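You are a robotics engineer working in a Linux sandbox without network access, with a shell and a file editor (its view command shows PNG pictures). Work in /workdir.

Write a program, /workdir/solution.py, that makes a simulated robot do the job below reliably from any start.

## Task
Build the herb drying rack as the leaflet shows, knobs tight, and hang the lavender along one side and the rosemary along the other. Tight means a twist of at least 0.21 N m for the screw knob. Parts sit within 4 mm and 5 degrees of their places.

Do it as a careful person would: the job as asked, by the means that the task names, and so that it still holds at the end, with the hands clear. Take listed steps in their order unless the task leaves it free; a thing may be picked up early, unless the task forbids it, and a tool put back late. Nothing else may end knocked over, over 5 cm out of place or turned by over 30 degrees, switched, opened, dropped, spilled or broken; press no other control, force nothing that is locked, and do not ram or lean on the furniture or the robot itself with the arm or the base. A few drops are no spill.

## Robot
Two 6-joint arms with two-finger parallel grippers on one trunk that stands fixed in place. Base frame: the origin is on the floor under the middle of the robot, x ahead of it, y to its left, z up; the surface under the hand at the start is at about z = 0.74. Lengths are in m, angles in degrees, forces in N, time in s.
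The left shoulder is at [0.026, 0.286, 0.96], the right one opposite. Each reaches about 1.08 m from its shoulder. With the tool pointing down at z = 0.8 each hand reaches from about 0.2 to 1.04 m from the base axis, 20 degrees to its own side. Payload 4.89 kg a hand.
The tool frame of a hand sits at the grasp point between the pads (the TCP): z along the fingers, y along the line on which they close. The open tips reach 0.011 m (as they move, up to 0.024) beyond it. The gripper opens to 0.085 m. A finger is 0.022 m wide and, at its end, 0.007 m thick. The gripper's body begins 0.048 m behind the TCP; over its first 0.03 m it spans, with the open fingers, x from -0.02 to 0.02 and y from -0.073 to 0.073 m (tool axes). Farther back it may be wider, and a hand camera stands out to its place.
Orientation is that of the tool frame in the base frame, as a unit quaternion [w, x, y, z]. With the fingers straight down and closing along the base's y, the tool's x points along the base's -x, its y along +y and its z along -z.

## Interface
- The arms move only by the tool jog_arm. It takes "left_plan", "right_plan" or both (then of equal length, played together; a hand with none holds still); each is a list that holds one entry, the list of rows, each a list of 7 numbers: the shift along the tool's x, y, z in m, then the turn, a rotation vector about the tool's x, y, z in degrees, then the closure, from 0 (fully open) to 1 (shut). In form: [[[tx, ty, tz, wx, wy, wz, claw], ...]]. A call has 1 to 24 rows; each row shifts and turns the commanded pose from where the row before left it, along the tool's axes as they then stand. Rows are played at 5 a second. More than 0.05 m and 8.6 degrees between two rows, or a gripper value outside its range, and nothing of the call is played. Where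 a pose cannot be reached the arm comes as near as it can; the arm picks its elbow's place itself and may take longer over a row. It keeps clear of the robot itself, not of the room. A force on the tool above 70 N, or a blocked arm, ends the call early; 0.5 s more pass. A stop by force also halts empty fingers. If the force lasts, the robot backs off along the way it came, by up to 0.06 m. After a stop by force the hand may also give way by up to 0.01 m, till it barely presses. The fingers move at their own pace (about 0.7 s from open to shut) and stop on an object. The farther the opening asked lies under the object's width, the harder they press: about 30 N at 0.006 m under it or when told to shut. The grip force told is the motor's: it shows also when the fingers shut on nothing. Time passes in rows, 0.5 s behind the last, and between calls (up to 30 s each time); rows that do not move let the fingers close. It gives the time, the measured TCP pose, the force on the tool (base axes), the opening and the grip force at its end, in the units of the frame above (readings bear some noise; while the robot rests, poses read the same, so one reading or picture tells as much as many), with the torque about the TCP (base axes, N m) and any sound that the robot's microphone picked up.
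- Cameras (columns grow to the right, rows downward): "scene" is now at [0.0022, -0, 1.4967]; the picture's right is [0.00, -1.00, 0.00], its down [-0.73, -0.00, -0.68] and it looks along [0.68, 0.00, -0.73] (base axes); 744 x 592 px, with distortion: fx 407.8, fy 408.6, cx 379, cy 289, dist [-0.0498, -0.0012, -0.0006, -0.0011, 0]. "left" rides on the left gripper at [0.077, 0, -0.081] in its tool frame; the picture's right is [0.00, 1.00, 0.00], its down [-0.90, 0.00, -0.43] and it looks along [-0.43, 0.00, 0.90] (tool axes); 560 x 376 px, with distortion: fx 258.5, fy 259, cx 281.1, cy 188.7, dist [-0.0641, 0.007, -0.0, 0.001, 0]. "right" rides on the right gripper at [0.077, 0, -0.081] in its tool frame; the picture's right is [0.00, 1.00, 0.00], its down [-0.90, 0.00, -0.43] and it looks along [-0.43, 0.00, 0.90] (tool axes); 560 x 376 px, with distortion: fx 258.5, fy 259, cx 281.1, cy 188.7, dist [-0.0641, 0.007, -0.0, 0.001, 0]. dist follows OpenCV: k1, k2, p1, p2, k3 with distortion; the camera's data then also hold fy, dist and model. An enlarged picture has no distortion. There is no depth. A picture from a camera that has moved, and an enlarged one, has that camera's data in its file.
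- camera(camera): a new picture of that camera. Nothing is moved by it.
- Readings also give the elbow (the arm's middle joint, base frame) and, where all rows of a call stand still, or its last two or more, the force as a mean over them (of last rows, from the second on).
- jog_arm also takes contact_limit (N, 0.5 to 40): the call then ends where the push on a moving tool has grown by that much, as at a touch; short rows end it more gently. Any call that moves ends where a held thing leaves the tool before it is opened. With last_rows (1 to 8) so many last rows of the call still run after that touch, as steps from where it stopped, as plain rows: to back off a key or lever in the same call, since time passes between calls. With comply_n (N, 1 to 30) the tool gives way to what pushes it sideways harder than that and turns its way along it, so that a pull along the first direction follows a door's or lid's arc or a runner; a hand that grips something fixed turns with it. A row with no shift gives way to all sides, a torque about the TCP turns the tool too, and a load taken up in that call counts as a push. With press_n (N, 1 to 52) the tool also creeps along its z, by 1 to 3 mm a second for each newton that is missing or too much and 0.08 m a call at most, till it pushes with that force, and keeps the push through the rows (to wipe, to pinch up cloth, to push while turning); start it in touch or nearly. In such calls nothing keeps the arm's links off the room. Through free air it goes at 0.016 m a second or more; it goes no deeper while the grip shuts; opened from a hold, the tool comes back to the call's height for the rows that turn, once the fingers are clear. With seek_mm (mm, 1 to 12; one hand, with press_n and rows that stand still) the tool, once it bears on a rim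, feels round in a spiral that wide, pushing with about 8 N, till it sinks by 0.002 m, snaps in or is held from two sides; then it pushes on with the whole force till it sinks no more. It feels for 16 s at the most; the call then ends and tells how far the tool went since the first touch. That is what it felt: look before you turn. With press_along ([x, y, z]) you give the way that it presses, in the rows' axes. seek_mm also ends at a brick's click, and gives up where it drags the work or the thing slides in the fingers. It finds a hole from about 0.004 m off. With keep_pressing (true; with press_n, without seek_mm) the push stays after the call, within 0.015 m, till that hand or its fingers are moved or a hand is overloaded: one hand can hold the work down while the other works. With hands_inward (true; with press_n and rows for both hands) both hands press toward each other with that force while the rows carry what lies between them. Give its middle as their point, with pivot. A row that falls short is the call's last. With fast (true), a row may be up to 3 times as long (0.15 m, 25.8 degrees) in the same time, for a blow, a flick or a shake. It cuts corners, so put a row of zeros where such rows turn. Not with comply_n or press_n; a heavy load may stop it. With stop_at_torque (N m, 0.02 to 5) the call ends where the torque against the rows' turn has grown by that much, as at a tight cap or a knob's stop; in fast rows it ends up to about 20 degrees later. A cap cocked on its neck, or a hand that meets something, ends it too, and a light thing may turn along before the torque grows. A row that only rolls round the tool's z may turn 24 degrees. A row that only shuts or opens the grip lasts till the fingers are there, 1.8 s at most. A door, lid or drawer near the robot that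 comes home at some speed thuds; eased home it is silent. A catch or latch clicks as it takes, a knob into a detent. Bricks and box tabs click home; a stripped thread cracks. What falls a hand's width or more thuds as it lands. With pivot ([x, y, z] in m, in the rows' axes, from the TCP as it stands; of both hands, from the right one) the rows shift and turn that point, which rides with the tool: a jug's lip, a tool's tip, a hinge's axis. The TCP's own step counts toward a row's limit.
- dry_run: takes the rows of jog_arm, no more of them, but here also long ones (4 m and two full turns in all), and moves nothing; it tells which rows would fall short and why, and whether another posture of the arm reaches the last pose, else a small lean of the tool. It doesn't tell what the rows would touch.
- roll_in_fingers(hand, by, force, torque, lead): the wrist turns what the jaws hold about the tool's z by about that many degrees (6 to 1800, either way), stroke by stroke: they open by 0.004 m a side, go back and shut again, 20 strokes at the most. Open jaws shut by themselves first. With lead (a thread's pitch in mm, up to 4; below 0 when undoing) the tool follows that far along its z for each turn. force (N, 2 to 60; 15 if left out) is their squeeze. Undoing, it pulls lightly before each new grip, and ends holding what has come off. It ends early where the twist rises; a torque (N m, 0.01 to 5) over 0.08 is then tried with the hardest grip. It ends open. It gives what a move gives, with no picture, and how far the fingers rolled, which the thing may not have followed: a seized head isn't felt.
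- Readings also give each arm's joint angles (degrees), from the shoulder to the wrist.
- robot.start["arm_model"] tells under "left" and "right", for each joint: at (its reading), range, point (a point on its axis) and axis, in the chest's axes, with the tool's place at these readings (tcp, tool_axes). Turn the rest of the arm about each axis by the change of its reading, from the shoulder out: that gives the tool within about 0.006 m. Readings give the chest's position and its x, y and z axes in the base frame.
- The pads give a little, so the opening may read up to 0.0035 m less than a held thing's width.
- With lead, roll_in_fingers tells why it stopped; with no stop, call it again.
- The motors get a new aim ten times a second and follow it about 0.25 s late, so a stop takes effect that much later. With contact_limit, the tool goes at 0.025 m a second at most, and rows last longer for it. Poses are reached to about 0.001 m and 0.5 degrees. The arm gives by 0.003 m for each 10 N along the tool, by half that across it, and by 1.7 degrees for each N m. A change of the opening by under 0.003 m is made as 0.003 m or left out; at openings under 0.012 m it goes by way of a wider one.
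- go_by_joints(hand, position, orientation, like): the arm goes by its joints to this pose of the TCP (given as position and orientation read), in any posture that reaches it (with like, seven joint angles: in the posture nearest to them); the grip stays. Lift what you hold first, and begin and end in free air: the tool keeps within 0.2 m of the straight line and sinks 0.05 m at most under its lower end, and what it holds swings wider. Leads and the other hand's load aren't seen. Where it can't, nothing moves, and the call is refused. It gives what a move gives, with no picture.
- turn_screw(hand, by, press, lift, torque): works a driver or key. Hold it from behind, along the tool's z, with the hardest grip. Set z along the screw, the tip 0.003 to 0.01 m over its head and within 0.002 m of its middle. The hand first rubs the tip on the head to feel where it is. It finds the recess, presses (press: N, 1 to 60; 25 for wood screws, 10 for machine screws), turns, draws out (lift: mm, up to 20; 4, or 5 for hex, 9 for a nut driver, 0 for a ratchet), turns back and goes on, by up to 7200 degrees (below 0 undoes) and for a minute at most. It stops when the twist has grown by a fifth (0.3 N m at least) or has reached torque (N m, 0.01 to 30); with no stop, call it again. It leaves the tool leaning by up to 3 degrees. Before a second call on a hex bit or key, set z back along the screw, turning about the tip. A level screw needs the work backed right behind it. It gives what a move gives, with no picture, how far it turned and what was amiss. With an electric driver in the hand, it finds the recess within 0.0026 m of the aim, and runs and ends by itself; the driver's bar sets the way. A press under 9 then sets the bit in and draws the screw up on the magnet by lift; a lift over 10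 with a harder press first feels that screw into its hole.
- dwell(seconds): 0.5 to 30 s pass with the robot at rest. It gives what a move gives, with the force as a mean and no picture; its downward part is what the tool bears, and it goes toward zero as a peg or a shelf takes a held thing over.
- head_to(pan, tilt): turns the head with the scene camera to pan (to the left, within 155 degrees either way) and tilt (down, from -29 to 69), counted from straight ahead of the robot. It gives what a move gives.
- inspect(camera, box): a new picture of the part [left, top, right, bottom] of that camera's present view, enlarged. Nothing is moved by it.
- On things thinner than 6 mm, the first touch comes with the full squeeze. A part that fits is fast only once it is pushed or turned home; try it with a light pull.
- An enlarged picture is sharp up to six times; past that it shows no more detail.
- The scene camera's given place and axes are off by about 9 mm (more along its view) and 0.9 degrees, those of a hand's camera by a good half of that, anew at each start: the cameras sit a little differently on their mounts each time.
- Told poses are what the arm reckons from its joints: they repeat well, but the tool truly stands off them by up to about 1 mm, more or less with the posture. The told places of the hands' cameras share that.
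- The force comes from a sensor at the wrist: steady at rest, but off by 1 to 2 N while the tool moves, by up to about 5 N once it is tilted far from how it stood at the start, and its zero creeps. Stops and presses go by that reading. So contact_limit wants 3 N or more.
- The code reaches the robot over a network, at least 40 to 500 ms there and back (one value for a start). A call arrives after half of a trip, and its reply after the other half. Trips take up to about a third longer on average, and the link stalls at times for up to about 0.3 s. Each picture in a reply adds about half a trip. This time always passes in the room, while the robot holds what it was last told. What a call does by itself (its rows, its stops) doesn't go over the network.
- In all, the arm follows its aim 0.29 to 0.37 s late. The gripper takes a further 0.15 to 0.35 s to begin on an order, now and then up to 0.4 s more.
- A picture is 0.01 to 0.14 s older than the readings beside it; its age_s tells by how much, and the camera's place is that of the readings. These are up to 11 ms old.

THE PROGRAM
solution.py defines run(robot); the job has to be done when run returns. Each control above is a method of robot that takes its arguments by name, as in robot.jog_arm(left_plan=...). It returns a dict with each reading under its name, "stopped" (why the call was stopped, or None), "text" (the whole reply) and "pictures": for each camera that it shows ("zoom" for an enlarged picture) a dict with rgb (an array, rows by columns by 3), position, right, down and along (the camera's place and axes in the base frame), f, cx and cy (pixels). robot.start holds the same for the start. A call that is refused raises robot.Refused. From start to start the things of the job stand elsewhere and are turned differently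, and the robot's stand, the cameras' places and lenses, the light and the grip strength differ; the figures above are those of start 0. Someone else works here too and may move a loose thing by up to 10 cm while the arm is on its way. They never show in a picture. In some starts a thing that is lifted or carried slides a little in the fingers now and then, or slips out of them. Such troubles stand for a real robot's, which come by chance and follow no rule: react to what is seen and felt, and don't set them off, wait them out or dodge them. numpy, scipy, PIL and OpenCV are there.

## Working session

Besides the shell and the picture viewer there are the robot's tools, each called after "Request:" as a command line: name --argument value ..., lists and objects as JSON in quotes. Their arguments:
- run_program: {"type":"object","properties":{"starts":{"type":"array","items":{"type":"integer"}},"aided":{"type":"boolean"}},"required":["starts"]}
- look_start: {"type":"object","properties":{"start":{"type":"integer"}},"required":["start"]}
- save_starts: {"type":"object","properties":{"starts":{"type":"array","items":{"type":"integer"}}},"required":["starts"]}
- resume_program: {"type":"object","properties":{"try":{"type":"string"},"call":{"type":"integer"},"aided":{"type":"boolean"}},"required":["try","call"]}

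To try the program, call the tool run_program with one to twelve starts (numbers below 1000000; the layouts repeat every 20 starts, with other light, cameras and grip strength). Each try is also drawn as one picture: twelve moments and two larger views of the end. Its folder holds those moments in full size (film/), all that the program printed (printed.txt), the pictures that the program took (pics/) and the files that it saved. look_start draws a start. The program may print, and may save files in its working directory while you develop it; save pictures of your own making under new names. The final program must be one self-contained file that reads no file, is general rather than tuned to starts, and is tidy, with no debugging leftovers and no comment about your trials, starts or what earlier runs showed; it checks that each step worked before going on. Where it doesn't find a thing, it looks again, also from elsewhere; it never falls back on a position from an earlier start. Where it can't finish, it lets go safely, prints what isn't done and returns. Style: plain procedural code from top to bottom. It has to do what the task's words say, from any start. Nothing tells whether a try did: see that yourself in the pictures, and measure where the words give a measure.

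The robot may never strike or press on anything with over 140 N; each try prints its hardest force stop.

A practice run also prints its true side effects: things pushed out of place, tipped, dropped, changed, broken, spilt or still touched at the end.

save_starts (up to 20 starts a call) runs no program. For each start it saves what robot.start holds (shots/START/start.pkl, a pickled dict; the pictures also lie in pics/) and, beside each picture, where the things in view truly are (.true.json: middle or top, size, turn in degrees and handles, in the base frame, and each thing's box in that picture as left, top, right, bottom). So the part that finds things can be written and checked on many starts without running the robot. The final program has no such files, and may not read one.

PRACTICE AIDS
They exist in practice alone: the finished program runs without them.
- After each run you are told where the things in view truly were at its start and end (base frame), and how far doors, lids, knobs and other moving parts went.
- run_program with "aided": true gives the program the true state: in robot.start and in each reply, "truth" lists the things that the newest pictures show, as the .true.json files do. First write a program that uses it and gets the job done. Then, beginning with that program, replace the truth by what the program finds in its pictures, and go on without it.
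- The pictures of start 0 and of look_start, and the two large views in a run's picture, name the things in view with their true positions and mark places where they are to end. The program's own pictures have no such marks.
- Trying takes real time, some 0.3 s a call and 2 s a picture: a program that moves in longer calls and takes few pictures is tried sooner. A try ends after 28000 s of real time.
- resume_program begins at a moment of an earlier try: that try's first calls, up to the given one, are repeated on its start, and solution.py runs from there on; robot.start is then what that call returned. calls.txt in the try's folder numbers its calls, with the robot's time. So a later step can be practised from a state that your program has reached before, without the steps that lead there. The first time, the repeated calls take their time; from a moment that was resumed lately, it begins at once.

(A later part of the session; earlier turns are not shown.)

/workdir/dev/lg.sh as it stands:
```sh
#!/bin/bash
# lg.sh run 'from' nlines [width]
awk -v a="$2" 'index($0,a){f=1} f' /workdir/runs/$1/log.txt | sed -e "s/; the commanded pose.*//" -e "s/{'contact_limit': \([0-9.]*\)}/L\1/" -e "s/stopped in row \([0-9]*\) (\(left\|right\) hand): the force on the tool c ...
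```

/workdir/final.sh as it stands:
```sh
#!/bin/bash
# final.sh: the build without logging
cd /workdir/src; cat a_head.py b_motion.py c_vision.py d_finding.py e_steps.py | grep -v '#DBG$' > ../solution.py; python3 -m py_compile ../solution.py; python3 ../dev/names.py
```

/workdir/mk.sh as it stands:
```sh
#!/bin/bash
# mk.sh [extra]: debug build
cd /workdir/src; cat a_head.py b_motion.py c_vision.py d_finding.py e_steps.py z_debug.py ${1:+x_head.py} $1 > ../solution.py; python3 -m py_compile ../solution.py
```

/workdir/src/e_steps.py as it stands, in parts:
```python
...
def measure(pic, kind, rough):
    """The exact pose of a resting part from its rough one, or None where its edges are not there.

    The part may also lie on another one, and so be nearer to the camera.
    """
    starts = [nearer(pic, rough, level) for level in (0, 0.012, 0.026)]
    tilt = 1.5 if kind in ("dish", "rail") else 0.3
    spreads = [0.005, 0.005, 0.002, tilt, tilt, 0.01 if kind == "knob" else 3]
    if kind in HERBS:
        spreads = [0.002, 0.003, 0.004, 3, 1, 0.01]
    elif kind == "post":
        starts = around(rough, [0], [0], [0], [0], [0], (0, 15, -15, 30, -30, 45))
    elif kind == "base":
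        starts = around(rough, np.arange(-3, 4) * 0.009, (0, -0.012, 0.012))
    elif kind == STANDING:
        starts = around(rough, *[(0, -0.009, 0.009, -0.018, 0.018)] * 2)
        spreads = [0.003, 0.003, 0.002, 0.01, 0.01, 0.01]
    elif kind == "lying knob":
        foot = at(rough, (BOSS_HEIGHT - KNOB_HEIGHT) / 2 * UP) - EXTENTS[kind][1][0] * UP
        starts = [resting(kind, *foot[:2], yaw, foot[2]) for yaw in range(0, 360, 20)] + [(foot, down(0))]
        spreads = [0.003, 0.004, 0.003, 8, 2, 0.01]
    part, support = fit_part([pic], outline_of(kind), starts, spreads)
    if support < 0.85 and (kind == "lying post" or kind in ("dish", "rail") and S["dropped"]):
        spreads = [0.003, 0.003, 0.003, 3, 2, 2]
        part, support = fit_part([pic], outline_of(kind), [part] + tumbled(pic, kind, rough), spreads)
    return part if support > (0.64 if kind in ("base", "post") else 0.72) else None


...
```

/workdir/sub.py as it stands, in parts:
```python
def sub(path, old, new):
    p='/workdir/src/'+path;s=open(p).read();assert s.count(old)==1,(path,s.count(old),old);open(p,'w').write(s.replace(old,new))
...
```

```bash
cd /workdir && dev/lg.sh 062_start206 '== dish -1 2' 200 190 | grep -v "^pic" | sed -e 's/T=\[[^]]*\]//' | sed -n '5,45p'; dev/lg.sh 062_start206 '== dish -1 4' 200 190 | grep -v "^pic" | sed -e 's/T=\[[^]]*\]//' | sed -n '1,30p'
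```

```text
 t=264 l p=[ 397.3 499.3 1148.3] z=[ 0.4 -0.2] yaw=0.4 F=[0.0, -0.5, 0.3]  w=67.9 g=0 
 t=264 r p=[ 399.9 -500.1 1149.6] z=[-0. 0.1] yaw=0.1 F=[0.6, 0.1, -0.2]  w=40.2 g=0 
spot dish [[0.892, 0.688, 0.127, 90.0], [0.481, 0.813, -0.25, 12.0], [0.442, 0.813, -0.36, 6.0], [0.425, 0.815, -0.305, 6.0], [0.402, 0.663, -0.358, 174.0], [0.387, 0.688, -0.245, 168.0]]
 t=272 l p=[687.1 87.5 868.3] z=[ 0.1 -0. ] yaw=-89.9 F=[-0.2, 0.2, 0.0]  w=67.9 g=0 
spot dish [[0.854, 0.688, 0.13, 96.0], [0.142, 0.67, 0.082, 18.0], [0.129, 0.695, 0.032, 0.0]]
FIT [27] dish sup=1.00 m=23 at=[687.2 129.3 787.6] yaw=-83.4 d=[ 0.6 -0.4 -0.2] [0.2 1.4 0.6] err=[0.2 3.6 1.6] tilt=4
 t=274 l p=[687.6 128.9 826.1] z=[-0. -0.] yaw=-83.3 F=[-0.2, -0.2, 0.8]  w=20.7 g=0 
 t=276 l p=[686.7 128.6 801.2] z=[-0. -0.] yaw=-83.3 F=[-0.2, 0.3, 0.5]  w=20.7 g=0 L4.0 
 t=278 l p=[686.7 128.1 841.8] z=[ 0.1 -0.1] yaw=-83.3 F=[0.0, 0.0, -0.1]  w=20.7 g=0 
 t=280 l p=[685.5 147.1 823.1] z=[ 0.2 -0.2] yaw=-83.3 F=[-0.2, 0.5, -0.2]  w=67.1 g=0 
FIT [27, 28] dish sup=0.68 m=14 at=[686.9 128. 783.6] yaw=-82.5 d=[ 1.3 -0.5 -4. ] [0.1 0.1 0.9] err=[-0.1 2. -2.4] tilt=4
 t=282 l p=[684. 146. 790.4] z=[ 0.1 -0.1] yaw=-82.7 F=[-0.1, 0.3, 0.1]  w=67.1 g=0 L4.0 
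 t=284 l p=[684.3 145.7 790.8] z=[0.2 0.3] yaw=-82.7 F=[-0.5, 0.7, -0.1]  w=58.1 g=28 
 t=287 l p=[687.6 118.3 825.5] z=[0.1 0.2] yaw=-82.2 F=[-0.1, -0.2, -0.9]  w=58.1 g=28 
FIT [29] dish sup=0.89 m=21 at=[690.1 99.2 820.6] yaw=-82.0 d=[1.5 0. 2.1] [-0. 4.9 0. ] err=[ 0. 1.9 -0.3] tilt=4
FIT [29] base sup=0.84 m=7 at=[698.2 44.8 769.7] yaw=-82.4 d=[ 1.6 0. -0. ] [-0. 0. -0.1] err=[ 0.2 1.8 -0.3] tilt=0
 t=290 l p=[687.4 118.4 796.6] z=[ 0.9 -4.4] yaw=-82.7 F=[-0.3, -0.4, -0.5]  w=58.1 g=28 L4.0 
 t=291 l p=[687.3 118.4 796.4] z=[ 0.9 -4.7] yaw=-82.7 F=[-0.2, -0.1, -0.7]  w=58.1 g=28 
miss [ 1. 0.6 -0. ]
 t=292 l p=[688.4 119.9 796.4] z=[ 0.9 -4.7] yaw=-82.7 F=[-0.1, 0.4, -0.6]  w=58.1 g=28 
miss [-0.1 -0.9 -0. ]
 t=293 l p=[688.6 118.9 795.9] z=[ 0.9 -4.7] yaw=-82.7 F=[-0.9, 0.4, -0.8]  w=58.1 g=28 
miss [-0.3 0.1 -0. ]
 t=295 l p=[689. 118.7 790.3] z=[ 0.7 -4.5] yaw=-82.7 F=[-0.1, -0.4, 0.6]  w=58.1 g=28 L3.0 ['TOUCH4
set_down [ 0.6 -0.2 3.1]
 t=296 l p=[688.5 119. 822.4] z=[ 0.7 -4.5] yaw=-82.2 F=[-0.2, 0.1, -1.1]  w=58.1 g=28 
FIT [30] dish sup=0.91 m=20 at=[691.6 99.3 818.6] yaw=-82.0 d=[1.5 0.1 2. ] [-0. 4.8 0.1] err=[ 0.5 2.3 -1.4] tilt=1
FIT [30] base sup=0.62 m=5 at=[698.3 45. 769.6] yaw=-82.4 d=[ 1.5 0.2 -0.2] [ 0. 0. -0.1] err=[ 0.3 2. -0.4] tilt=0
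 t=299 l p=[689.5 118.9 796.2] z=[ 0.7 -4.5] yaw=-82.2 F=[-0.1, 0.0, -0.6]  w=58.1 g=28 L4.0 
 t=300 l p=[687.9 119.8 795.6] z=[ 0.7 -4.5] yaw=-82.2 F=[0.1, 0.1, -0.7]  w=58.1 g=28 
miss [ 0.4 -0.6 -0. ]
 t=301 l p=[689.1 118.8 796.2] z=[ 0.7 -4.5] yaw=-82.2 F=[-0.1, 0.4, -0.9]  w=58.1 g=28 
miss [-0.8 0.4 -0. ]
 t=302 l p=[688. 118.9 796.8] z=[ 0.7 -4.5] yaw=-82.7 F=[0.0, 0.3, -0.7]  w=58.1 g=27 
miss [ 0.4 0.3 -0. ]
 t=304 l p=[688.7 118.7 789.9] z=[ 0.6 -4.5] yaw=-82.7 F=[0.2, -0.6, -0.1]  w=58.1 g=27 L3.0 ['TOUCH4
set_down [ 0.3 -0.5 2.8]
 t=305 l p=[688.4 118.9 822.3] z=[ 0.7 -4.5] yaw=-82.7 F=[-0.6, 0.2, -1.5]  w=58.1 g=27 
FIT [31] dish sup=0.91 m=21 at=[690.6 99.1 819.1] yaw=-82.5 d=[1.5 0.1 2. ] [-0. 4.8 0.1] err=[ 0.6 2.1 -0.9] tilt=1
FIT [31] base sup=0.72 m=5 at=[698.4 44.9 769.6] yaw=-82.3 d=[ 1.6 0.2 -0.2] [ 0. 0.1 -0.1] err=[ 0.4 1.9 -0.4] tilt=0
 t=308 l p=[688.3 117.5 796.6] z=[ 0.7 -4.5] yaw=-82.2 F=[-0.3, 0.2, -0.5]  w=58.1 g=28 L4.0 
== dish -1 4 380.3
 t=384 l p=[ 692.8 344.3 1020.2] z=[ 0.3 -4.3] yaw=-89.2 F=[-1.0, 0.4, -0.9]  w=58.1 g=28 
 t=394 l p=[692.6 343.7 795.8] z=[ 0.3 -4.3] yaw=-89.1 F=[-1.0, 0.4, -0.5]  w=58.1 g=27 L4.0 
 t=397 l p=[693.5 344. 765.3] z=[ 0.2 -4.7] yaw=-89.6 F=[-0.2, -0.2, 1.0]  w=58.1 g=28 L4.0 ['TOUCH7
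 t=398 l p=[693.5 344. 765.3] z=[ 0.2 -4.7] yaw=-89.6 F=[-0.3, 0.3, 0.5]  w=68.3 g=0 
 t=400 l p=[693.1 343.6 825.3] z=[ 0.3 -4.7] yaw=-89.6 F=[-0.4, 0.2, -0.3]  w=68.3 g=0 
 t=404 l p=[ 399.4 500.7 1149.3] z=[ 0.2 -0.1] yaw=-0.0 F=[-0.7, -0.2, -0.8]  w=68.3 g=0 
 t=404 r p=[ 400. -500.1 1149.6] z=[-0. 0.1] yaw=0.1 F=[1.1, 0.0, -0.3]  w=40.2 g=0 
 t=408 l p=[696.8 46.2 998.9] z=[0.1 0.2] yaw=-82.0 F=[-0.2, 0.6, 0.2]  w=68.3 g=0 
spot base [[0.204, 0.698, 0.046, 96.0]]
FIT [41] base sup=0.98 m=17 at=[697.7 46.2 769.8] yaw=-82.2 d=[ 0.2 -0.3 0. ] [-0. 0.4 1.8] err=[-0.4 3.3 -0.2] tilt=0
 t=412 l p=[692.2 80.5 882.9] z=[0.2 0.1] yaw=-82.2 F=[-0.4, 0.4, 0.4]  w=68.3 g=0 
FIT [42] dish sup=0.98 m=17 at=[690.7 100. 781.5] yaw=-82.5 d=[ 0.7 0.4 -2.3] [-0.6 -3.3 -0.2] err=[-15.4 110.5 -1.5] tilt=0
 t=416 l p=[ 400.4 500.5 1149.4] z=[-0.1 0. ] yaw=-0.2 F=[-0.3, -0.5, 0.1]  w=68.3 g=0 
 t=416 r p=[ 399.9 -499.8 1149.7] z=[-0. 0.1] yaw=0.1 F=[0.3, -0.1, -1.3]  w=40.2 g=0 
spot dish [[0.779, 0.695, 0.327, 90.0], [0.462, 0.813, -0.248, 6.0], [0.447, 0.81, -0.36, 6.0], [0.43, 0.818, -0.305, 12.0], [0.401, 0.663, -0.358, 174.0], [0.389, 0.63, -0.303, 0.0]]
 t=424 l p=[693.7 283.7 841.3] z=[0.1 0.2] yaw=-89.4 F=[-0.6, 0.1, 0.3]  w=68.3 g=0 
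spot dish [[0.891, 0.694, 0.324, 90.0], [0.452, 0.686, 0.224, 0.0], [0.22, 0.694, 0.274, 84.0], [0.175, 0.739, 0.249, 60.0], [0.11, 0.754, 0.326, 0.0], [0.14, 0.566, 0.231, 0.0]]
FIT [44] dish sup=1.00 m=35 at=[693.4 323.8 762. ] yaw=-89.6 d=[-0.2 -0.3 0.2] [-0.1 0.5 0.4] err=[-0.6 1.9 0. ] tilt=0
 t=427 l p=[693.9 323.7 800.6] z=[-0. -0.1] yaw=-89.5 F=[-0.4, 0.0, -0.3]  w=20.3 g=0 
 t=429 l p=[694.6 323.7 775.4] z=[-0. -0.1] yaw=-89.5 F=[-0.6, 0.3, 0.0]  w=20.3 g=0 L4.0 
 t=430 l p=[694.3 323.4 815.9] z=[-0. -0.1] yaw=-89.5 F=[-0.5, -0.3, -0.2]  w=20.3 g=0 
 t=432 l p=[693.7 305.9 797.5] z=[-0. -0.1] yaw=-89.7 F=[-0.8, -0.1, 0.1]  w=67.1 g=0 
FIT [44, 45] dish sup=1.00 m=32 at=[693.4 323.8 762. ] yaw=-89.6 d=[ 0. -0. 0.] [-0. 0.1 0. ] err=[-0.6 1.8 0. ] tilt=0
 t=435 l p=[693.4 305.2 769.4] z=[-0.1 0.4] yaw=-89.7 F=[-0.5, 0.0, 0.6]  w=67.1 g=0 L4.0 
 t=437 l p=[693.4 305.2 769.5] z=[0. 0.2] yaw=-89.7 F=[-0.2, 0.0, 0.5]  w=58.1 g=28 
 t=439 l p=[693.1 305.3 952.6] z=[-0.1 0.3] yaw=-89.7 F=[-0.1, -0.1, 0.0]  w=0.0 g=20 ['stopped in row 5 (left hand): the held thing left the tool
TROUBLE the left hand was stopped: stopped in row 5 (left hand): the held thing left the tool
== dish -1 5 438.7
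 t=441 l p=[693.2 305.3 952.6] z=[-0.1 0.3] yaw=-89.7 F=[0.1, -0.2, -0.4]  w=68.3 g=0 
```

```bash
cd /workdir && python3 - <<'E'
from sub import *
sub('e_steps.py','''    return part if support > (0.64 if kind in ("base", "post") else 0.72) else None''','''    return part if support > {"base": 0.64, "post": 0.64, "dish": 0.82}.get(kind, 0.72) else None''')
E
./final.sh; wc solution.py; grep -n "DBG\|log(" solution.py | head
```

```text
unused ['hang', 'inspect_bunch', 'run']
long []
 1820 11382 89140 solution.py
654:    logs = np.log(cv2.GaussianBlur(rgb.astype(np.float32), (0, 0), 0.8) + 6)
698:        logs = cv2.GaussianBlur(np.log(pic["rgb"].max(2).astype(np.float32) + 10), (0, 0), blur + 0.6)
```

```bash
cd /workdir && ./mk.sh && cp -r src /tmp/src_before_063
```

```text
(no output)
```

Request:
run_program --starts '[212,213,214,215,216,217,218,219,220,221,222,223]'

```text
start 212: the program ran to its end; ended at 974 s after 368 calls; force stops 0; side effects: none; picture: runs/063_start212/film.png
truly, at the start (base frame, m): herb rack base middle [0.688, 0.018, 0.755], turned -93.0 degrees; rack post middle [0.794, 0.342, 0.848], turned -91.0 degrees; bud dish middle [0.557, 0.308, 0.753], turned -91.0 degrees; rack post middle [0.793, 0.267, 0.848], turned -91.0 degrees; bud dish middle [0.647, 0.306, 0.753], turned -91.0 degrees; slotted rail middle [0.671, 0.418, 0.75], turned -1.0 degrees; lavender bunch middle [0.582, -0.206, 0.756], turned -91.0 degrees; lavender bunch middle [0.582, -0.262, 0.756], turned -91.0 degrees; lavender bunch middle [0.582, -0.318, 0.756], turned -91.0 degrees; lavender bunch middle [0.582, -0.374, 0.756], turned -91.0 degrees; rosemary bunch middle [0.752, -0.206, 0.756], turned -91.0 degrees; rosemary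 bunch middle [0.752, -0.262, 0.756], turned -91.0 degrees; rosemary bunch middle [0.752, -0.318, 0.756], turned -91.0 degrees; rosemary bunch middle [0.752, -0.374, 0.756], turned -91.0 degrees; screw knob middle [0.726, 0.344, 0.754], turned 89.0 degrees; screw knob middle [0.725, 0.298, 0.754], turned 68.0 degrees
truly, at the end (base frame, m): herb rack base middle [0.688, 0.018, 0.755], turned -93.0 degrees; rack post middle [0.694, 0.144, 0.851], turned -94.0 degrees; bud dish middle [0.684, -0.037, 0.774], turned -93.0 degrees; rack post middle [0.681, -0.107, 0.851], turned -94.0 degrees; bud dish middle [0.691, 0.072, 0.774], turned -93.0 degrees; slotted rail middle [0.688, 0.018, 0.938], turned -93.0 degrees; lavender bunch middle [0.708, 0.078, 0.89], turned 19.0 degrees; lavender bunch middle [0.705, 0.03, 0.89], turned 19.0 degrees; lavender bunch middle [0.704, -0.018, 0.89], turned 20.0 degrees; lavender bunch middle [0.701, -0.066, 0.89], turned 19.0 degrees; rosemary bunch middle [0.678, 0.102, 0.89], turned 20.0 degrees; rosemary bunch middle [0.674, 0.052, 0.89], turned 20.0 degrees; rosemary bunch middle [0.672, 0.005, 0.89], turned 20.0 degrees; rosemary bunch middle [0.669, -0.044, 0.89], turned 19.0 degrees; screw knob middle [0.694, 0.144, 0.954], turned 62.0 degrees; screw knob middle [0.681, -0.107, 0.954], turned 42.0 degrees
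The rack is built and the herbs are hung.

start 213: the program ran to its end; ended at 892 s after 360 calls; force stops 0; side effects: none; picture: runs/063_start213/film.png
truly, at the start (base frame, m): herb rack base middle [0.735, 0.081, 0.755], turned -84.0 degrees; rack post middle [0.845, 0.38, 0.848], turned -91.0 degrees; bud dish middle [0.608, 0.344, 0.753], turned -91.0 degrees; rack post middle [0.845, 0.305, 0.848], turned -91.0 degrees; bud dish middle [0.698, 0.343, 0.753], turned -91.0 degrees; slotted rail middle [0.721, 0.454, 0.75], turned -1.0 degrees; lavender bunch middle [0.627, -0.145, 0.756], turned -93.0 degrees; lavender bunch middle [0.625, -0.201, 0.756], turned -93.0 degrees; lavender bunch middle [0.623, -0.257, 0.756], turned -93.0 degrees; lavender bunch middle [0.622, -0.313, 0.756], turned -93.0 degrees; rosemary bunch middle [0.797, -0.15, 0.756], turned -93.0 degrees; rosemary bunch middle [0.795, -0.206, 0.756], turned -93.0 degrees; rosemary bunch middle [0.793, -0.262, 0.756], turned -93.0 degrees; rosemary bunch middle [0.792, -0.318, 0.756], turned -93.0 degrees; screw knob middle [0.785, 0.362, 0.754], turned -106.0 degrees; screw knob middle [0.777, 0.306, 0.754], turned 89.0 degrees
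truly, at the end (base frame, m): herb rack base middle [0.735, 0.081, 0.755], turned -84.0 degrees; rack post middle [0.722, 0.206, 0.851], turned -86.0 degrees; bud dish middle [0.741, 0.026, 0.774], turned -84.0 degrees; rack post middle [0.748, -0.044, 0.851], turned -86.0 degrees; bud dish middle [0.73, 0.136, 0.774], turned -84.0 degrees; slotted rail middle [0.736, 0.08, 0.938], turned -84.0 degrees; lavender bunch middle [0.756, 0.048, 0.89], turned 28.0 degrees; lavender bunch middle [0.762, 0.001, 0.89], turned 29.0 degrees; lavender bunch middle [0.751, 0.096, 0.89], turned 28.0 degrees; lavender bunch middle [0.746, 0.144, 0.89], turned 29.0 degrees; rosemary bunch middle [0.712, 0.16, 0.89], turned 28.0 degrees; rosemary bunch middle [0.716, 0.112, 0.89], turned 30.0 degrees; rosemary bunch middle [0.721, 0.066, 0.89], turned 29.0 degrees; rosemary bunch middle [0.726, 0.016, 0.89], turned 28.0 degrees; screw knob middle [0.722, 0.206, 0.954], turned -136.0 degrees; screw knob middle [0.748, -0.044, 0.954], turned 61.0 degrees
The rack is built and the herbs are hung.

start 214: the program ran to its end; ended at 930 s after 373 calls; force stops 0; side effects: none; picture: runs/063_start214/film.png
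truly, at the start (base frame, m): herb rack base middle [0.665, 0.181, 0.755], turned -94.0 degrees; rack post middle [0.797, 0.477, 0.848], turned -91.0 degrees; bud dish middle [0.559, 0.444, 0.753], turned -91.0 degrees; rack post middle [0.795, 0.402, 0.848], turned -91.0 degrees; bud dish middle [0.65, 0.433, 0.753], turned -91.0 degrees; slotted rail middle [0.674, 0.553, 0.75], turned -1.0 degrees; lavender bunch middle [0.582, -0.056, 0.756], turned -91.0 degrees; lavender bunch middle [0.582, -0.112, 0.756], turned -91.0 degrees; lavender bunch middle [0.582, -0.168, 0.756], turned -91.0 degrees; lavender bunch middle [0.582, -0.224, 0.756], turned -91.0 degrees; rosemary bunch middle [0.752, -0.056, 0.756], turned -91.0 degrees; rosemary bunch middle [0.752, -0.112, 0.756], turned -91.0 degrees; rosemary bunch middle [0.752, -0.168, 0.756], turned -91.0 degrees; rosemary bunch middle [0.752, -0.224, 0.756], turned -91.0 degrees; screw knob middle [0.729, 0.479, 0.754], turned 89.0 degrees; screw knob middle [0.718, 0.391, 0.754], turned 37.0 degrees
truly, at the end (base frame, m): herb rack base middle [0.665, 0.18, 0.755], turned -94.0 degrees; rack post middle [0.674, 0.306, 0.851], turned -95.0 degrees; bud dish middle [0.661, 0.126, 0.774], turned -94.0 degrees; rack post middle [0.657, 0.055, 0.851], turned -96.0 degrees; bud dish middle [0.668, 0.236, 0.774], turned -94.0 degrees; slotted rail middle [0.666, 0.181, 0.938], turned -94.0 degrees; lavender bunch middle [0.676, 0.097, 0.89], turned 20.0 degrees; lavender bunch middle [0.68, 0.146, 0.89], turned 19.0 degrees; lavender bunch middle [0.686, 0.241, 0.89], turned 19.0 degrees; lavender bunch middle [0.683, 0.194, 0.89], turned 20.0 degrees; rosemary bunch middle [0.654, 0.265, 0.89], turned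 20.0 degrees; rosemary bunch middle [0.653, 0.217, 0.89], turned 20.0 degrees; rosemary bunch middle [0.65, 0.169, 0.89], turned 20.0 degrees; rosemary bunch middle [0.644, 0.122, 0.89], turned 20.0 degrees; screw knob middle [0.657, 0.055, 0.954], turned 61.0 degrees; screw knob middle [0.674, 0.306, 0.954], turned 100.0 degrees
The rack is built and the herbs are hung.

start 215: the program ran to its end; ended at 756 s after 203 calls; force stops 0; side effects: none; picture: runs/063_start215/film.png
truly, at the start (base frame, m): herb rack base middle [0.662, 0.078, 0.755], turned -83.0 degrees; rack post middle [0.746, 0.391, 0.848], turned -88.0 degrees; bud dish middle [0.511, 0.345, 0.753], turned -88.0 degrees; rack post middle [0.749, 0.316, 0.848], turned -88.0 degrees; bud dish middle [0.601, 0.348, 0.753], turned -88.0 degrees; slotted rail middle [0.598, 0.458, 0.75], turned -175.0 degrees; lavender bunch middle [0.523, -0.143, 0.756], turned -90.0 degrees; lavender bunch middle [0.524, -0.199, 0.756], turned -90.0 degrees; lavender bunch middle [0.525, -0.255, 0.756], turned -90.0 degrees; lavender bunch middle [0.526, -0.311, 0.756], turned -90.0 degrees; rosemary bunch middle [0.693, -0.141, 0.756], turned -90.0 degrees; rosemary bunch middle [0.694, -0.197, 0.756], turned -90.0 degrees; rosemary bunch middle [0.695, -0.253, 0.756], turned -90.0 degrees; rosemary bunch middle [0.696, -0.309, 0.756], turned -90.0 degrees; screw knob middle [0.678, 0.389, 0.754], turned 92.0 degrees; screw knob middle [0.669, 0.301, 0.754], turned 114.0 degrees
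truly, at the end (base frame, m): herb rack base middle [0.662, 0.078, 0.755], turned -83.0 degrees; rack post middle [0.646, 0.204, 0.851], turned -84.0 degrees; bud dish middle [0.668, 0.024, 0.774], turned -83.0 degrees; rack post middle [0.678, -0.047, 0.851], turned -84.0 degrees; bud dish middle [0.656, 0.132, 0.774], turned -83.0 degrees; slotted rail middle [0.663, 0.079, 0.938], turned 97.0 degrees; lavender bunch middle [0.523, -0.143, 0.756], turned -90.0 degrees; lavender bunch middle [0.524, -0.199, 0.756], turned -90.0 degrees; lavender bunch middle [0.525, -0.255, 0.756], turned -90.0 degrees; lavender bunch middle [0.601, 0.347, 0.816], turned 22.0 degrees; rosemary bunch middle [0.693, -0.141, 0.756], turned -90.0 degrees; rosemary bunch middle [0.694, -0.197, 0.756], turned -90.0 degrees; rosemary bunch middle [0.695, -0.253, 0.756], turned -90.0 degrees; rosemary bunch middle [0.696, -0.309, 0.756], turned -90.0 degrees; screw knob middle [0.646, 0.204, 0.954], turned 60.0 degrees; screw knob middle [0.678, -0.047, 0.954], turned 169.0 degrees
Trying again: the dish is no longer where it was seen.
Trying again: the bunch does not go into its slot.
Trying again: the bunch does not go into its slot.
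Not finished: no loose base can be found within reach.

start 216: the program ran to its end; ended at 1001 s after 416 calls; force stops 0; side effects: none; picture: runs/063_start216/film.png
truly, at the start (base frame, m): herb rack base middle [0.711, 0.127, 0.755], turned -88.0 degrees; rack post middle [0.799, 0.448, 0.848], turned -90.0 degrees; bud dish middle [0.562, 0.408, 0.753], turned -90.0 degrees; rack post middle [0.799, 0.373, 0.848], turned -90.0 degrees; bud dish middle [0.652, 0.409, 0.753], turned -90.0 degrees; slotted rail middle [0.673, 0.521, 0.75], turned 0.0 degrees; lavender bunch middle [0.567, -0.106, 0.756], turned -89.0 degrees; lavender bunch middle [0.569, -0.162, 0.756], turned -89.0 degrees; lavender bunch middle [0.571, -0.218, 0.756], turned -89.0 degrees; lavender bunch middle [0.573, -0.274, 0.756], turned -89.0 degrees; rosemary bunch middle [0.737, -0.1, 0.756], turned -89.0 degrees; rosemary bunch middle [0.739, -0.156, 0.756], turned -89.0 degrees; rosemary bunch middle [0.741, -0.212, 0.756], turned -89.0 degrees; rosemary bunch middle [0.743, -0.268, 0.756], turned -89.0 degrees; screw knob middle [0.731, 0.448, 0.754], turned 90.0 degrees; screw knob middle [0.731, 0.373, 0.754], turned 90.0 degrees
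truly, at the end (base frame, m): herb rack base middle [0.711, 0.127, 0.755], turned -88.0 degrees; rack post middle [0.707, 0.253, 0.851], turned -90.0 degrees; bud dish middle [0.712, 0.072, 0.774], turned -88.0 degrees; rack post middle [0.714, 0.001, 0.851], turned -90.0 degrees; bud dish middle [0.71, 0.182, 0.774], turned -88.0 degrees; slotted rail middle [0.712, 0.126, 0.938], turned -88.0 degrees; lavender bunch middle [0.731, 0.044, 0.89], turned 24.0 degrees; lavender bunch middle [0.727, 0.187, 0.89], turned 25.0 degrees; lavender bunch middle [0.729, 0.093, 0.89], turned 24.0 degrees; lavender bunch middle [0.728, 0.14, 0.89], turned 25.0 degrees; rosemary bunch middle [0.693, 0.209, 0.89], turned 24.0 degrees; rosemary bunch middle [0.694, 0.16, 0.89], turned 26.0 degrees; rosemary bunch middle [0.696, 0.113, 0.89], turned 25.0 degrees; rosemary bunch middle [0.698, 0.065, 0.89], turned 24.0 degrees; screw knob middle [0.707, 0.253, 0.954], turned 62.0 degrees; screw knob middle [0.714, 0.001, 0.954], turned 63.0 degrees
Trying again: the dish does not sit in its place.
Trying again: the dish is no longer where it was seen.
Trying again: the left hand was stopped: stopped in row 4 (left hand): the held thing left the tool; the commanded pose is now the measured one.
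Trying again: the left hand was stopped: stopped in row 5 (left hand): the held thing left the tool; the commanded pose is now the measured one.
The rack is built and the herbs are hung.

start 217: the program ran to its end; ended at 1025 s after 373 calls; force stops 0; side effects: none; picture: runs/063_start217/film.png
truly, at the start (base frame, m): herb rack base middle [0.678, -0.024, 0.755], turned -73.0 degrees; rack post middle [0.792, 0.297, 0.848], turned -87.0 degrees; bud dish middle [0.557, 0.247, 0.753], turned -87.0 degrees; rack post middle [0.796, 0.222, 0.848], turned -87.0 degrees; bud dish middle [0.647, 0.251, 0.753], turned -87.0 degrees; slotted rail middle [0.664, 0.364, 0.75], turned 3.0 degrees; lavender bunch middle [0.582, -0.256, 0.756], turned -91.0 degrees; lavender bunch middle [0.582, -0.312, 0.756], turned -91.0 degrees; lavender bunch middle [0.582, -0.368, 0.756], turned -91.0 degrees; lavender bunch middle [0.582, -0.424, 0.756], turned -91.0 degrees; rosemary bunch middle [0.752, -0.256, 0.756], turned -91.0 degrees; rosemary bunch middle [0.752, -0.312, 0.756], turned -91.0 degrees; rosemary bunch middle [0.752, -0.368, 0.756], turned -91.0 degrees; rosemary bunch middle [0.752, -0.424, 0.756], turned -91.0 degrees; screw knob middle [0.73, 0.266, 0.754], turned -3.0 degrees; screw knob middle [0.718, 0.19, 0.754], turned -50.0 degrees
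truly, at the end (base frame, m): herb rack base middle [0.63, -0.025, 0.755], turned -73.0 degrees; rack post middle [0.593, 0.095, 0.851], turned -74.0 degrees; bud dish middle [0.646, -0.078, 0.774], turned -73.0 degrees; rack post middle [0.667, -0.145, 0.851], turned -74.0 degrees; bud dish middle [0.614, 0.027, 0.774], turned -73.0 degrees; slotted rail middle [0.631, -0.026, 0.938], turned -73.0 degrees; lavender bunch middle [0.642, -0.008, 0.89], turned 40.0 degrees; lavender bunch middle [0.672, -0.099, 0.89], turned 39.0 degrees; lavender bunch middle [0.628, 0.037, 0.89], turned 40.0 degrees; lavender bunch middle [0.656, -0.054, 0.89], turned 41.0 degrees; rosemary bunch middle [0.591, 0.049, 0.89], turned 41.0 degrees; rosemary bunch middle [0.604, 0.002, 0.89], turned 40.0 degrees; rosemary bunch middle [0.619, -0.043, 0.89], turned 40.0 degrees; rosemary bunch middle [0.633, -0.089, 0.89], turned 41.0 degrees; screw knob middle [0.593, 0.095, 0.954], turned -29.0 degrees; screw knob middle [0.667, -0.145, 0.954], turned 6.0 degrees
The rack is built and the herbs are hung.

start 218: the program ran to its end; ended at 1024 s after 377 calls; force stops 0; side effects: none; picture: runs/063_start218/film.png
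truly, at the start (base frame, m): herb rack base middle [0.837, 0.138, 0.755], turned -77.0 degrees; rack post middle [0.893, 0.447, 0.848], turned -90.0 degrees; bud dish middle [0.656, 0.408, 0.753], turned -90.0 degrees; rack post middle [0.893, 0.372, 0.848], turned -90.0 degrees; bud dish middle [0.746, 0.408, 0.753], turned -90.0 degrees; slotted rail middle [0.768, 0.52, 0.75], turned 0.0 degrees; lavender bunch middle [0.671, -0.098, 0.756], turned -88.0 degrees; lavender bunch middle [0.674, -0.154, 0.756], turned -88.0 degrees; lavender bunch middle [0.677, -0.21, 0.756], turned -88.0 degrees; lavender bunch middle [0.68, -0.266, 0.756], turned -88.0 degrees; rosemary bunch middle [0.841, -0.089, 0.756], turned -88.0 degrees; rosemary bunch middle [0.844, -0.145, 0.756], turned -88.0 degrees; rosemary bunch middle [0.847, -0.201, 0.756], turned -88.0 degrees; rosemary bunch middle [0.85, -0.257, 0.756], turned -88.0 degrees; screw knob middle [0.805, 0.422, 0.754], turned 17.0 degrees; screw knob middle [0.85, 0.368, 0.754], turned 154.0 degrees
truly, at the end (base frame, m): herb rack base middle [0.748, 0.138, 0.755], turned -77.0 degrees; rack post middle [0.776, 0.016, 0.851], turned -79.0 degrees; bud dish middle [0.76, 0.084, 0.774], turned -77.0 degrees; rack post middle [0.72, 0.261, 0.851], turned -78.0 degrees; bud dish middle [0.737, 0.192, 0.774], turned -77.0 degrees; slotted rail middle [0.748, 0.137, 0.938], turned -77.0 degrees; lavender bunch middle [0.772, 0.107, 0.89], turned 35.0 degrees; lavender bunch middle [0.75, 0.202, 0.89], turned 35.0 degrees; lavender bunch middle [0.782, 0.06, 0.89], turned 35.0 degrees; lavender bunch middle [0.762, 0.154, 0.89], turned 35.0 degrees; rosemary bunch middle [0.715, 0.214, 0.89], turned 35.0 degrees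; rosemary bunch middle [0.725, 0.168, 0.89], turned 36.0 degrees; rosemary bunch middle [0.735, 0.12, 0.89], turned 37.0 degrees; rosemary bunch middle [0.746, 0.074, 0.89], turned 36.0 degrees; screw knob middle [0.72, 0.261, 0.954], turned -15.0 degrees; screw knob middle [0.776, 0.016, 0.954], turned 126.0 degrees
The rack is built and the herbs are hung.

start 219: the program ran to its end; ended at 1016 s after 372 calls; force stops 0; side effects: none; picture: runs/063_start219/film.png
truly, at the start (base frame, m): herb rack base middle [0.615, 0.18, 0.755], turned -82.0 degrees; rack post middle [0.692, 0.493, 0.848], turned -91.0 degrees; bud dish middle [0.454, 0.459, 0.753], turned -91.0 degrees; rack post middle [0.69, 0.419, 0.848], turned -91.0 degrees; bud dish middle [0.544, 0.457, 0.753], turned -91.0 degrees; slotted rail middle [0.568, 0.569, 0.75], turned -1.0 degrees; lavender bunch middle [0.479, -0.059, 0.756], turned -92.0 degrees; lavender bunch middle [0.478, -0.115, 0.756], turned -92.0 degrees; lavender bunch middle [0.477, -0.171, 0.756], turned -92.0 degrees; lavender bunch middle [0.475, -0.227, 0.756], turned -92.0 degrees; rosemary bunch middle [0.649, -0.063, 0.756], turned -92.0 degrees; rosemary bunch middle [0.648, -0.119, 0.756], turned -92.0 degrees; rosemary bunch middle [0.647, -0.175, 0.756], turned -92.0 degrees; rosemary bunch middle [0.645, -0.231, 0.756], turned -92.0 degrees; screw knob middle [0.625, 0.505, 0.754], turned 86.0 degrees; screw knob middle [0.633, 0.39, 0.754], turned 22.0 degrees
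truly, at the end (base frame, m): herb rack base middle [0.615, 0.18, 0.755], turned -82.0 degrees; rack post middle [0.598, 0.305, 0.851], turned -84.0 degrees; bud dish middle [0.623, 0.126, 0.774], turned -82.0 degrees; rack post middle [0.633, 0.056, 0.851], turned -83.0 degrees; bud dish middle [0.608, 0.235, 0.774], turned -82.0 degrees; slotted rail middle [0.616, 0.18, 0.938], turned -82.0 degrees; lavender bunch middle [0.631, 0.196, 0.89], turned 31.0 degrees; lavender bunch middle [0.644, 0.099, 0.89], turned 31.0 degrees; lavender bunch middle [0.637, 0.147, 0.89], turned 32.0 degrees; lavender bunch middle [0.624, 0.243, 0.89], turned 31.0 degrees; rosemary bunch middle [0.596, 0.211, 0.89], turned 31.0 degrees; rosemary bunch middle [0.602, 0.163, 0.89], turned 31.0 degrees; rosemary bunch middle [0.589, 0.259, 0.89], turned 32.0 degrees; rosemary bunch middle [0.609, 0.117, 0.89], turned 30.0 degrees; screw knob middle [0.598, 0.305, 0.954], turned 63.0 degrees; screw knob middle [0.633, 0.056, 0.954], turned 91.0 degrees
The rack is built and the herbs are hung.

start 220: the program ran to its end; ended at 895 s after 370 calls; force stops 0; side effects: none; picture: runs/063_start220/film.png
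truly, at the start (base frame, m): herb rack base middle [0.688, -0.029, 0.755], turned -94.0 degrees; rack post middle [0.791, 0.318, 0.848], turned -89.0 degrees; bud dish middle [0.555, 0.275, 0.753], turned -89.0 degrees; rack post middle [0.792, 0.243, 0.848], turned -89.0 degrees; bud dish middle [0.645, 0.276, 0.753], turned -89.0 degrees; slotted rail middle [0.664, 0.389, 0.75], turned 1.0 degrees; lavender bunch middle [0.58, -0.251, 0.756], turned -94.0 degrees; lavender bunch middle [0.577, -0.307, 0.756], turned -94.0 degrees; lavender bunch middle [0.574, -0.363, 0.756], turned -94.0 degrees; lavender bunch middle [0.571, -0.419, 0.756], turned -94.0 degrees; rosemary bunch middle [0.75, -0.261, 0.756], turned -94.0 degrees; rosemary bunch middle [0.747, -0.317, 0.756], turned -94.0 degrees; rosemary bunch middle [0.744, -0.373, 0.756], turned -94.0 degrees; rosemary bunch middle [0.74, -0.429, 0.756], turned -94.0 degrees; screw knob middle [0.748, 0.326, 0.754], turned 60.0 degrees; screw knob middle [0.709, 0.255, 0.754], turned -90.0 degrees
truly, at the end (base frame, m): herb rack base middle [0.669, -0.009, 0.755], turned -94.0 degrees; rack post middle [0.677, 0.117, 0.851], turned -95.0 degrees; bud dish middle [0.665, -0.064, 0.774], turned -94.0 degrees; rack post middle [0.66, -0.133, 0.852], turned -95.0 degrees; bud dish middle [0.673, 0.045, 0.774], turned -94.0 degrees; slotted rail middle [0.669, -0.008, 0.938], turned -94.0 degrees; lavender bunch middle [0.68, -0.092, 0.891], turned 20.0 degrees; lavender bunch middle [0.684, -0.044, 0.891], turned 18.0 degrees; lavender bunch middle [0.69, 0.051, 0.89], turned 19.0 degrees; lavender bunch middle [0.687, 0.003, 0.891], turned 18.0 degrees; rosemary bunch middle [0.66, 0.074, 0.89], turned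 20.0 degrees; rosemary bunch middle [0.655, 0.027, 0.891], turned 20.0 degrees; rosemary bunch middle [0.649, -0.069, 0.891], turned 19.0 degrees; rosemary bunch middle [0.654, -0.021, 0.891], turned 18.0 degrees; screw knob middle [0.66, -0.133, 0.955], turned 62.0 degrees; screw knob middle [0.677, 0.117, 0.954], turned -120.0 degrees
The rack is built and the herbs are hung.

start 221: the program ran to its end; ended at 1064 s after 381 calls; force stops 0; side effects: none; picture: runs/063_start221/film.png
truly, at the start (base frame, m): herb rack base middle [0.618, 0.085, 0.755], turned -160.0 degrees; rack post middle [0.744, 0.424, 0.848], turned -89.0 degrees; bud dish middle [0.508, 0.382, 0.753], turned -89.0 degrees; rack post middle [0.745, 0.349, 0.848], turned -89.0 degrees; bud dish middle [0.598, 0.383, 0.753], turned -89.0 degrees; slotted rail middle [0.618, 0.495, 0.75], turned 1.0 degrees; lavender bunch middle [0.532, -0.151, 0.756], turned -94.0 degrees; lavender bunch middle [0.529, -0.207, 0.756], turned -94.0 degrees; lavender bunch middle [0.526, -0.263, 0.756], turned -94.0 degrees; lavender bunch middle [0.524, -0.319, 0.756], turned -94.0 degrees; rosemary bunch middle [0.701, -0.159, 0.756], turned -94.0 degrees; rosemary bunch middle [0.699, -0.215, 0.756], turned -94.0 degrees; rosemary bunch middle [0.696, -0.271, 0.756], turned -94.0 degrees; rosemary bunch middle [0.693, -0.327, 0.756], turned -94.0 degrees; screw knob middle [0.684, 0.43, 0.754], turned 37.0 degrees; screw knob middle [0.693, 0.36, 0.754], turned 26.0 degrees
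truly, at the end (base frame, m): herb rack base middle [0.618, 0.085, 0.755], turned -160.0 degrees; rack post middle [0.5, 0.041, 0.851], turned -71.0 degrees; bud dish middle [0.671, 0.105, 0.774], turned 21.0 degrees; rack post middle [0.736, 0.129, 0.851], turned -71.0 degrees; bud dish middle [0.567, 0.066, 0.774], turned 21.0 degrees; slotted rail middle [0.617, 0.086, 0.938], turned 20.0 degrees; lavender bunch middle [0.545, 0.042, 0.89], turned -48.0 degrees; lavender bunch middle [0.59, 0.057, 0.89], turned -47.0 degrees; lavender bunch middle [0.68, 0.093, 0.89], turned -48.0 degrees; lavender bunch middle [0.636, 0.075, 0.89], turned -47.0 degrees; rosemary bunch middle [0.69, 0.128, 0.89], turned -48.0 degrees; rosemary bunch middle [0.644, 0.112, 0.89], turned -47.0 degrees; rosemary bunch middle [0.6, 0.095, 0.89], turned -48.0 degrees; rosemary bunch middle [0.555, 0.079, 0.89], turned -47.0 degrees; screw knob middle [0.5, 0.041, 0.954], turned 11.0 degrees; screw knob middle [0.736, 0.129, 0.954], turned -7.0 degrees
The rack is built and the herbs are hung.

start 222: the program ran to its end; ended at 679 s after 153 calls; force stops 0; side effects: none; picture: runs/063_start222/film.png
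truly, at the start (base frame, m): herb rack base middle [0.588, 0.047, 0.755], turned -106.0 degrees; rack post middle [0.691, 0.357, 0.848], turned -91.0 degrees; bud dish middle [0.454, 0.323, 0.753], turned -91.0 degrees; rack post middle [0.69, 0.282, 0.848], turned -91.0 degrees; bud dish middle [0.544, 0.321, 0.753], turned -91.0 degrees; slotted rail middle [0.568, 0.432, 0.75], turned -1.0 degrees; lavender bunch middle [0.487, -0.199, 0.756], turned -93.0 degrees; lavender bunch middle [0.485, -0.255, 0.756], turned -93.0 degrees; lavender bunch middle [0.484, -0.311, 0.756], turned -93.0 degrees; lavender bunch middle [0.482, -0.367, 0.756], turned -93.0 degrees; rosemary bunch middle [0.657, -0.205, 0.756], turned -93.0 degrees; rosemary bunch middle [0.655, -0.261, 0.756], turned -93.0 degrees; rosemary bunch middle [0.654, -0.317, 0.756], turned -93.0 degrees; rosemary bunch middle [0.652, -0.373, 0.756], turned -93.0 degrees; screw knob middle [0.633, 0.371, 0.754], turned -87.0 degrees; screw knob middle [0.615, 0.292, 0.754], turned -144.0 degrees
truly, at the end (base frame, m): herb rack base middle [0.588, 0.047, 0.755], turned -106.0 degrees; rack post middle [0.623, 0.168, 0.851], turned -106.0 degrees; bud dish middle [0.572, -0.006, 0.774], turned -106.0 degrees; rack post middle [0.552, -0.073, 0.851], turned -106.0 degrees; bud dish middle [0.603, 0.1, 0.774], turned -106.0 degrees; slotted rail middle [0.544, 0.159, 0.773], turned -91.0 degrees; lavender bunch middle [0.487, -0.199, 0.756], turned -93.0 degrees; lavender bunch middle [0.485, -0.255, 0.756], turned -93.0 degrees; lavender bunch middle [0.484, -0.311, 0.756], turned -93.0 degrees; lavender bunch middle [0.482, -0.367, 0.756], turned -93.0 degrees; rosemary bunch middle [0.657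, -0.205, 0.756], turned -93.0 degrees; rosemary bunch middle [0.655, -0.261, 0.756], turned -93.0 degrees; rosemary bunch middle [0.654, -0.317, 0.756], turned -93.0 degrees; rosemary bunch middle [0.652, -0.373, 0.756], turned -93.0 degrees; screw knob middle [0.633, 0.371, 0.754], turned -87.0 degrees; screw knob middle [0.615, 0.292, 0.754], turned -144.0 degrees
Trying again: the left hand was stopped: stopped in row 2 (left hand): the held thing left the tool; the commanded pose is now the measured one.
Trying again: the left hand was stopped: stopped in row 21 (left hand): the held thing left the tool; the commanded pose is now the measured one.
Not finished: no loose rail can be found within reach.

start 223: the program ran to its end; ended at 1069 s after 429 calls; force stops 0; side effects: none; picture: runs/063_start223/film.png
truly, at the start (base frame, m): herb rack base middle [0.628, 0.193, 0.755], turned -88.0 degrees; rack post middle [0.743, 0.497, 0.848], turned -90.0 degrees; bud dish middle [0.506, 0.458, 0.753], turned -90.0 degrees; rack post middle [0.743, 0.422, 0.848], turned -90.0 degrees; bud dish middle [0.596, 0.458, 0.753], turned -90.0 degrees; slotted rail middle [0.618, 0.57, 0.75], turned 0.0 degrees; lavender bunch middle [0.531, -0.046, 0.756], turned -93.0 degrees; lavender bunch middle [0.529, -0.102, 0.756], turned -93.0 degrees; lavender bunch middle [0.528, -0.158, 0.756], turned -93.0 degrees; lavender bunch middle [0.526, -0.213, 0.756], turned -93.0 degrees; rosemary bunch middle [0.701, -0.051, 0.756], turned -93.0 degrees; rosemary bunch middle [0.699, -0.107, 0.756], turned -93.0 degrees; rosemary bunch middle [0.698, -0.163, 0.756], turned -93.0 degrees; rosemary bunch middle [0.696, -0.219, 0.756], turned -93.0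 degrees; screw knob middle [0.689, 0.504, 0.754], turned 72.0 degrees; screw knob middle [0.675, 0.422, 0.754], turned 90.0 degrees
truly, at the end (base frame, m): herb rack base middle [0.628, 0.193, 0.755], turned -88.0 degrees; rack post middle [0.631, 0.067, 0.851], turned -89.0 degrees; bud dish middle [0.629, 0.138, 0.774], turned -88.0 degrees; rack post middle [0.624, 0.319, 0.851], turned -89.0 degrees; bud dish middle [0.626, 0.248, 0.774], turned -88.0 degrees; slotted rail middle [0.628, 0.192, 0.938], turned -88.0 degrees; lavender bunch middle [0.644, 0.205, 0.89], turned 25.0 degrees; lavender bunch middle [0.643, 0.254, 0.89], turned 24.0 degrees; lavender bunch middle [0.647, 0.158, 0.89], turned 25.0 degrees; lavender bunch middle [0.647, 0.11, 0.89], turned 25.0 degrees; rosemary bunch middle [0.613, 0.178, 0.89], turned 25.0 degrees; rosemary bunch middle [0.611, 0.226, 0.89], turned 24.0 degrees; rosemary bunch middle [0.61, 0.274, 0.89], turned 24.0 degrees; rosemary bunch middle [0.614, 0.13, 0.89], turned 24.0 degrees; screw knob middle [0.631, 0.067, 0.954], turned 40.0 degrees; screw knob middle [0.624, 0.319, 0.954], turned 150.0 degrees
The rack is built and the herbs are hung.
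```

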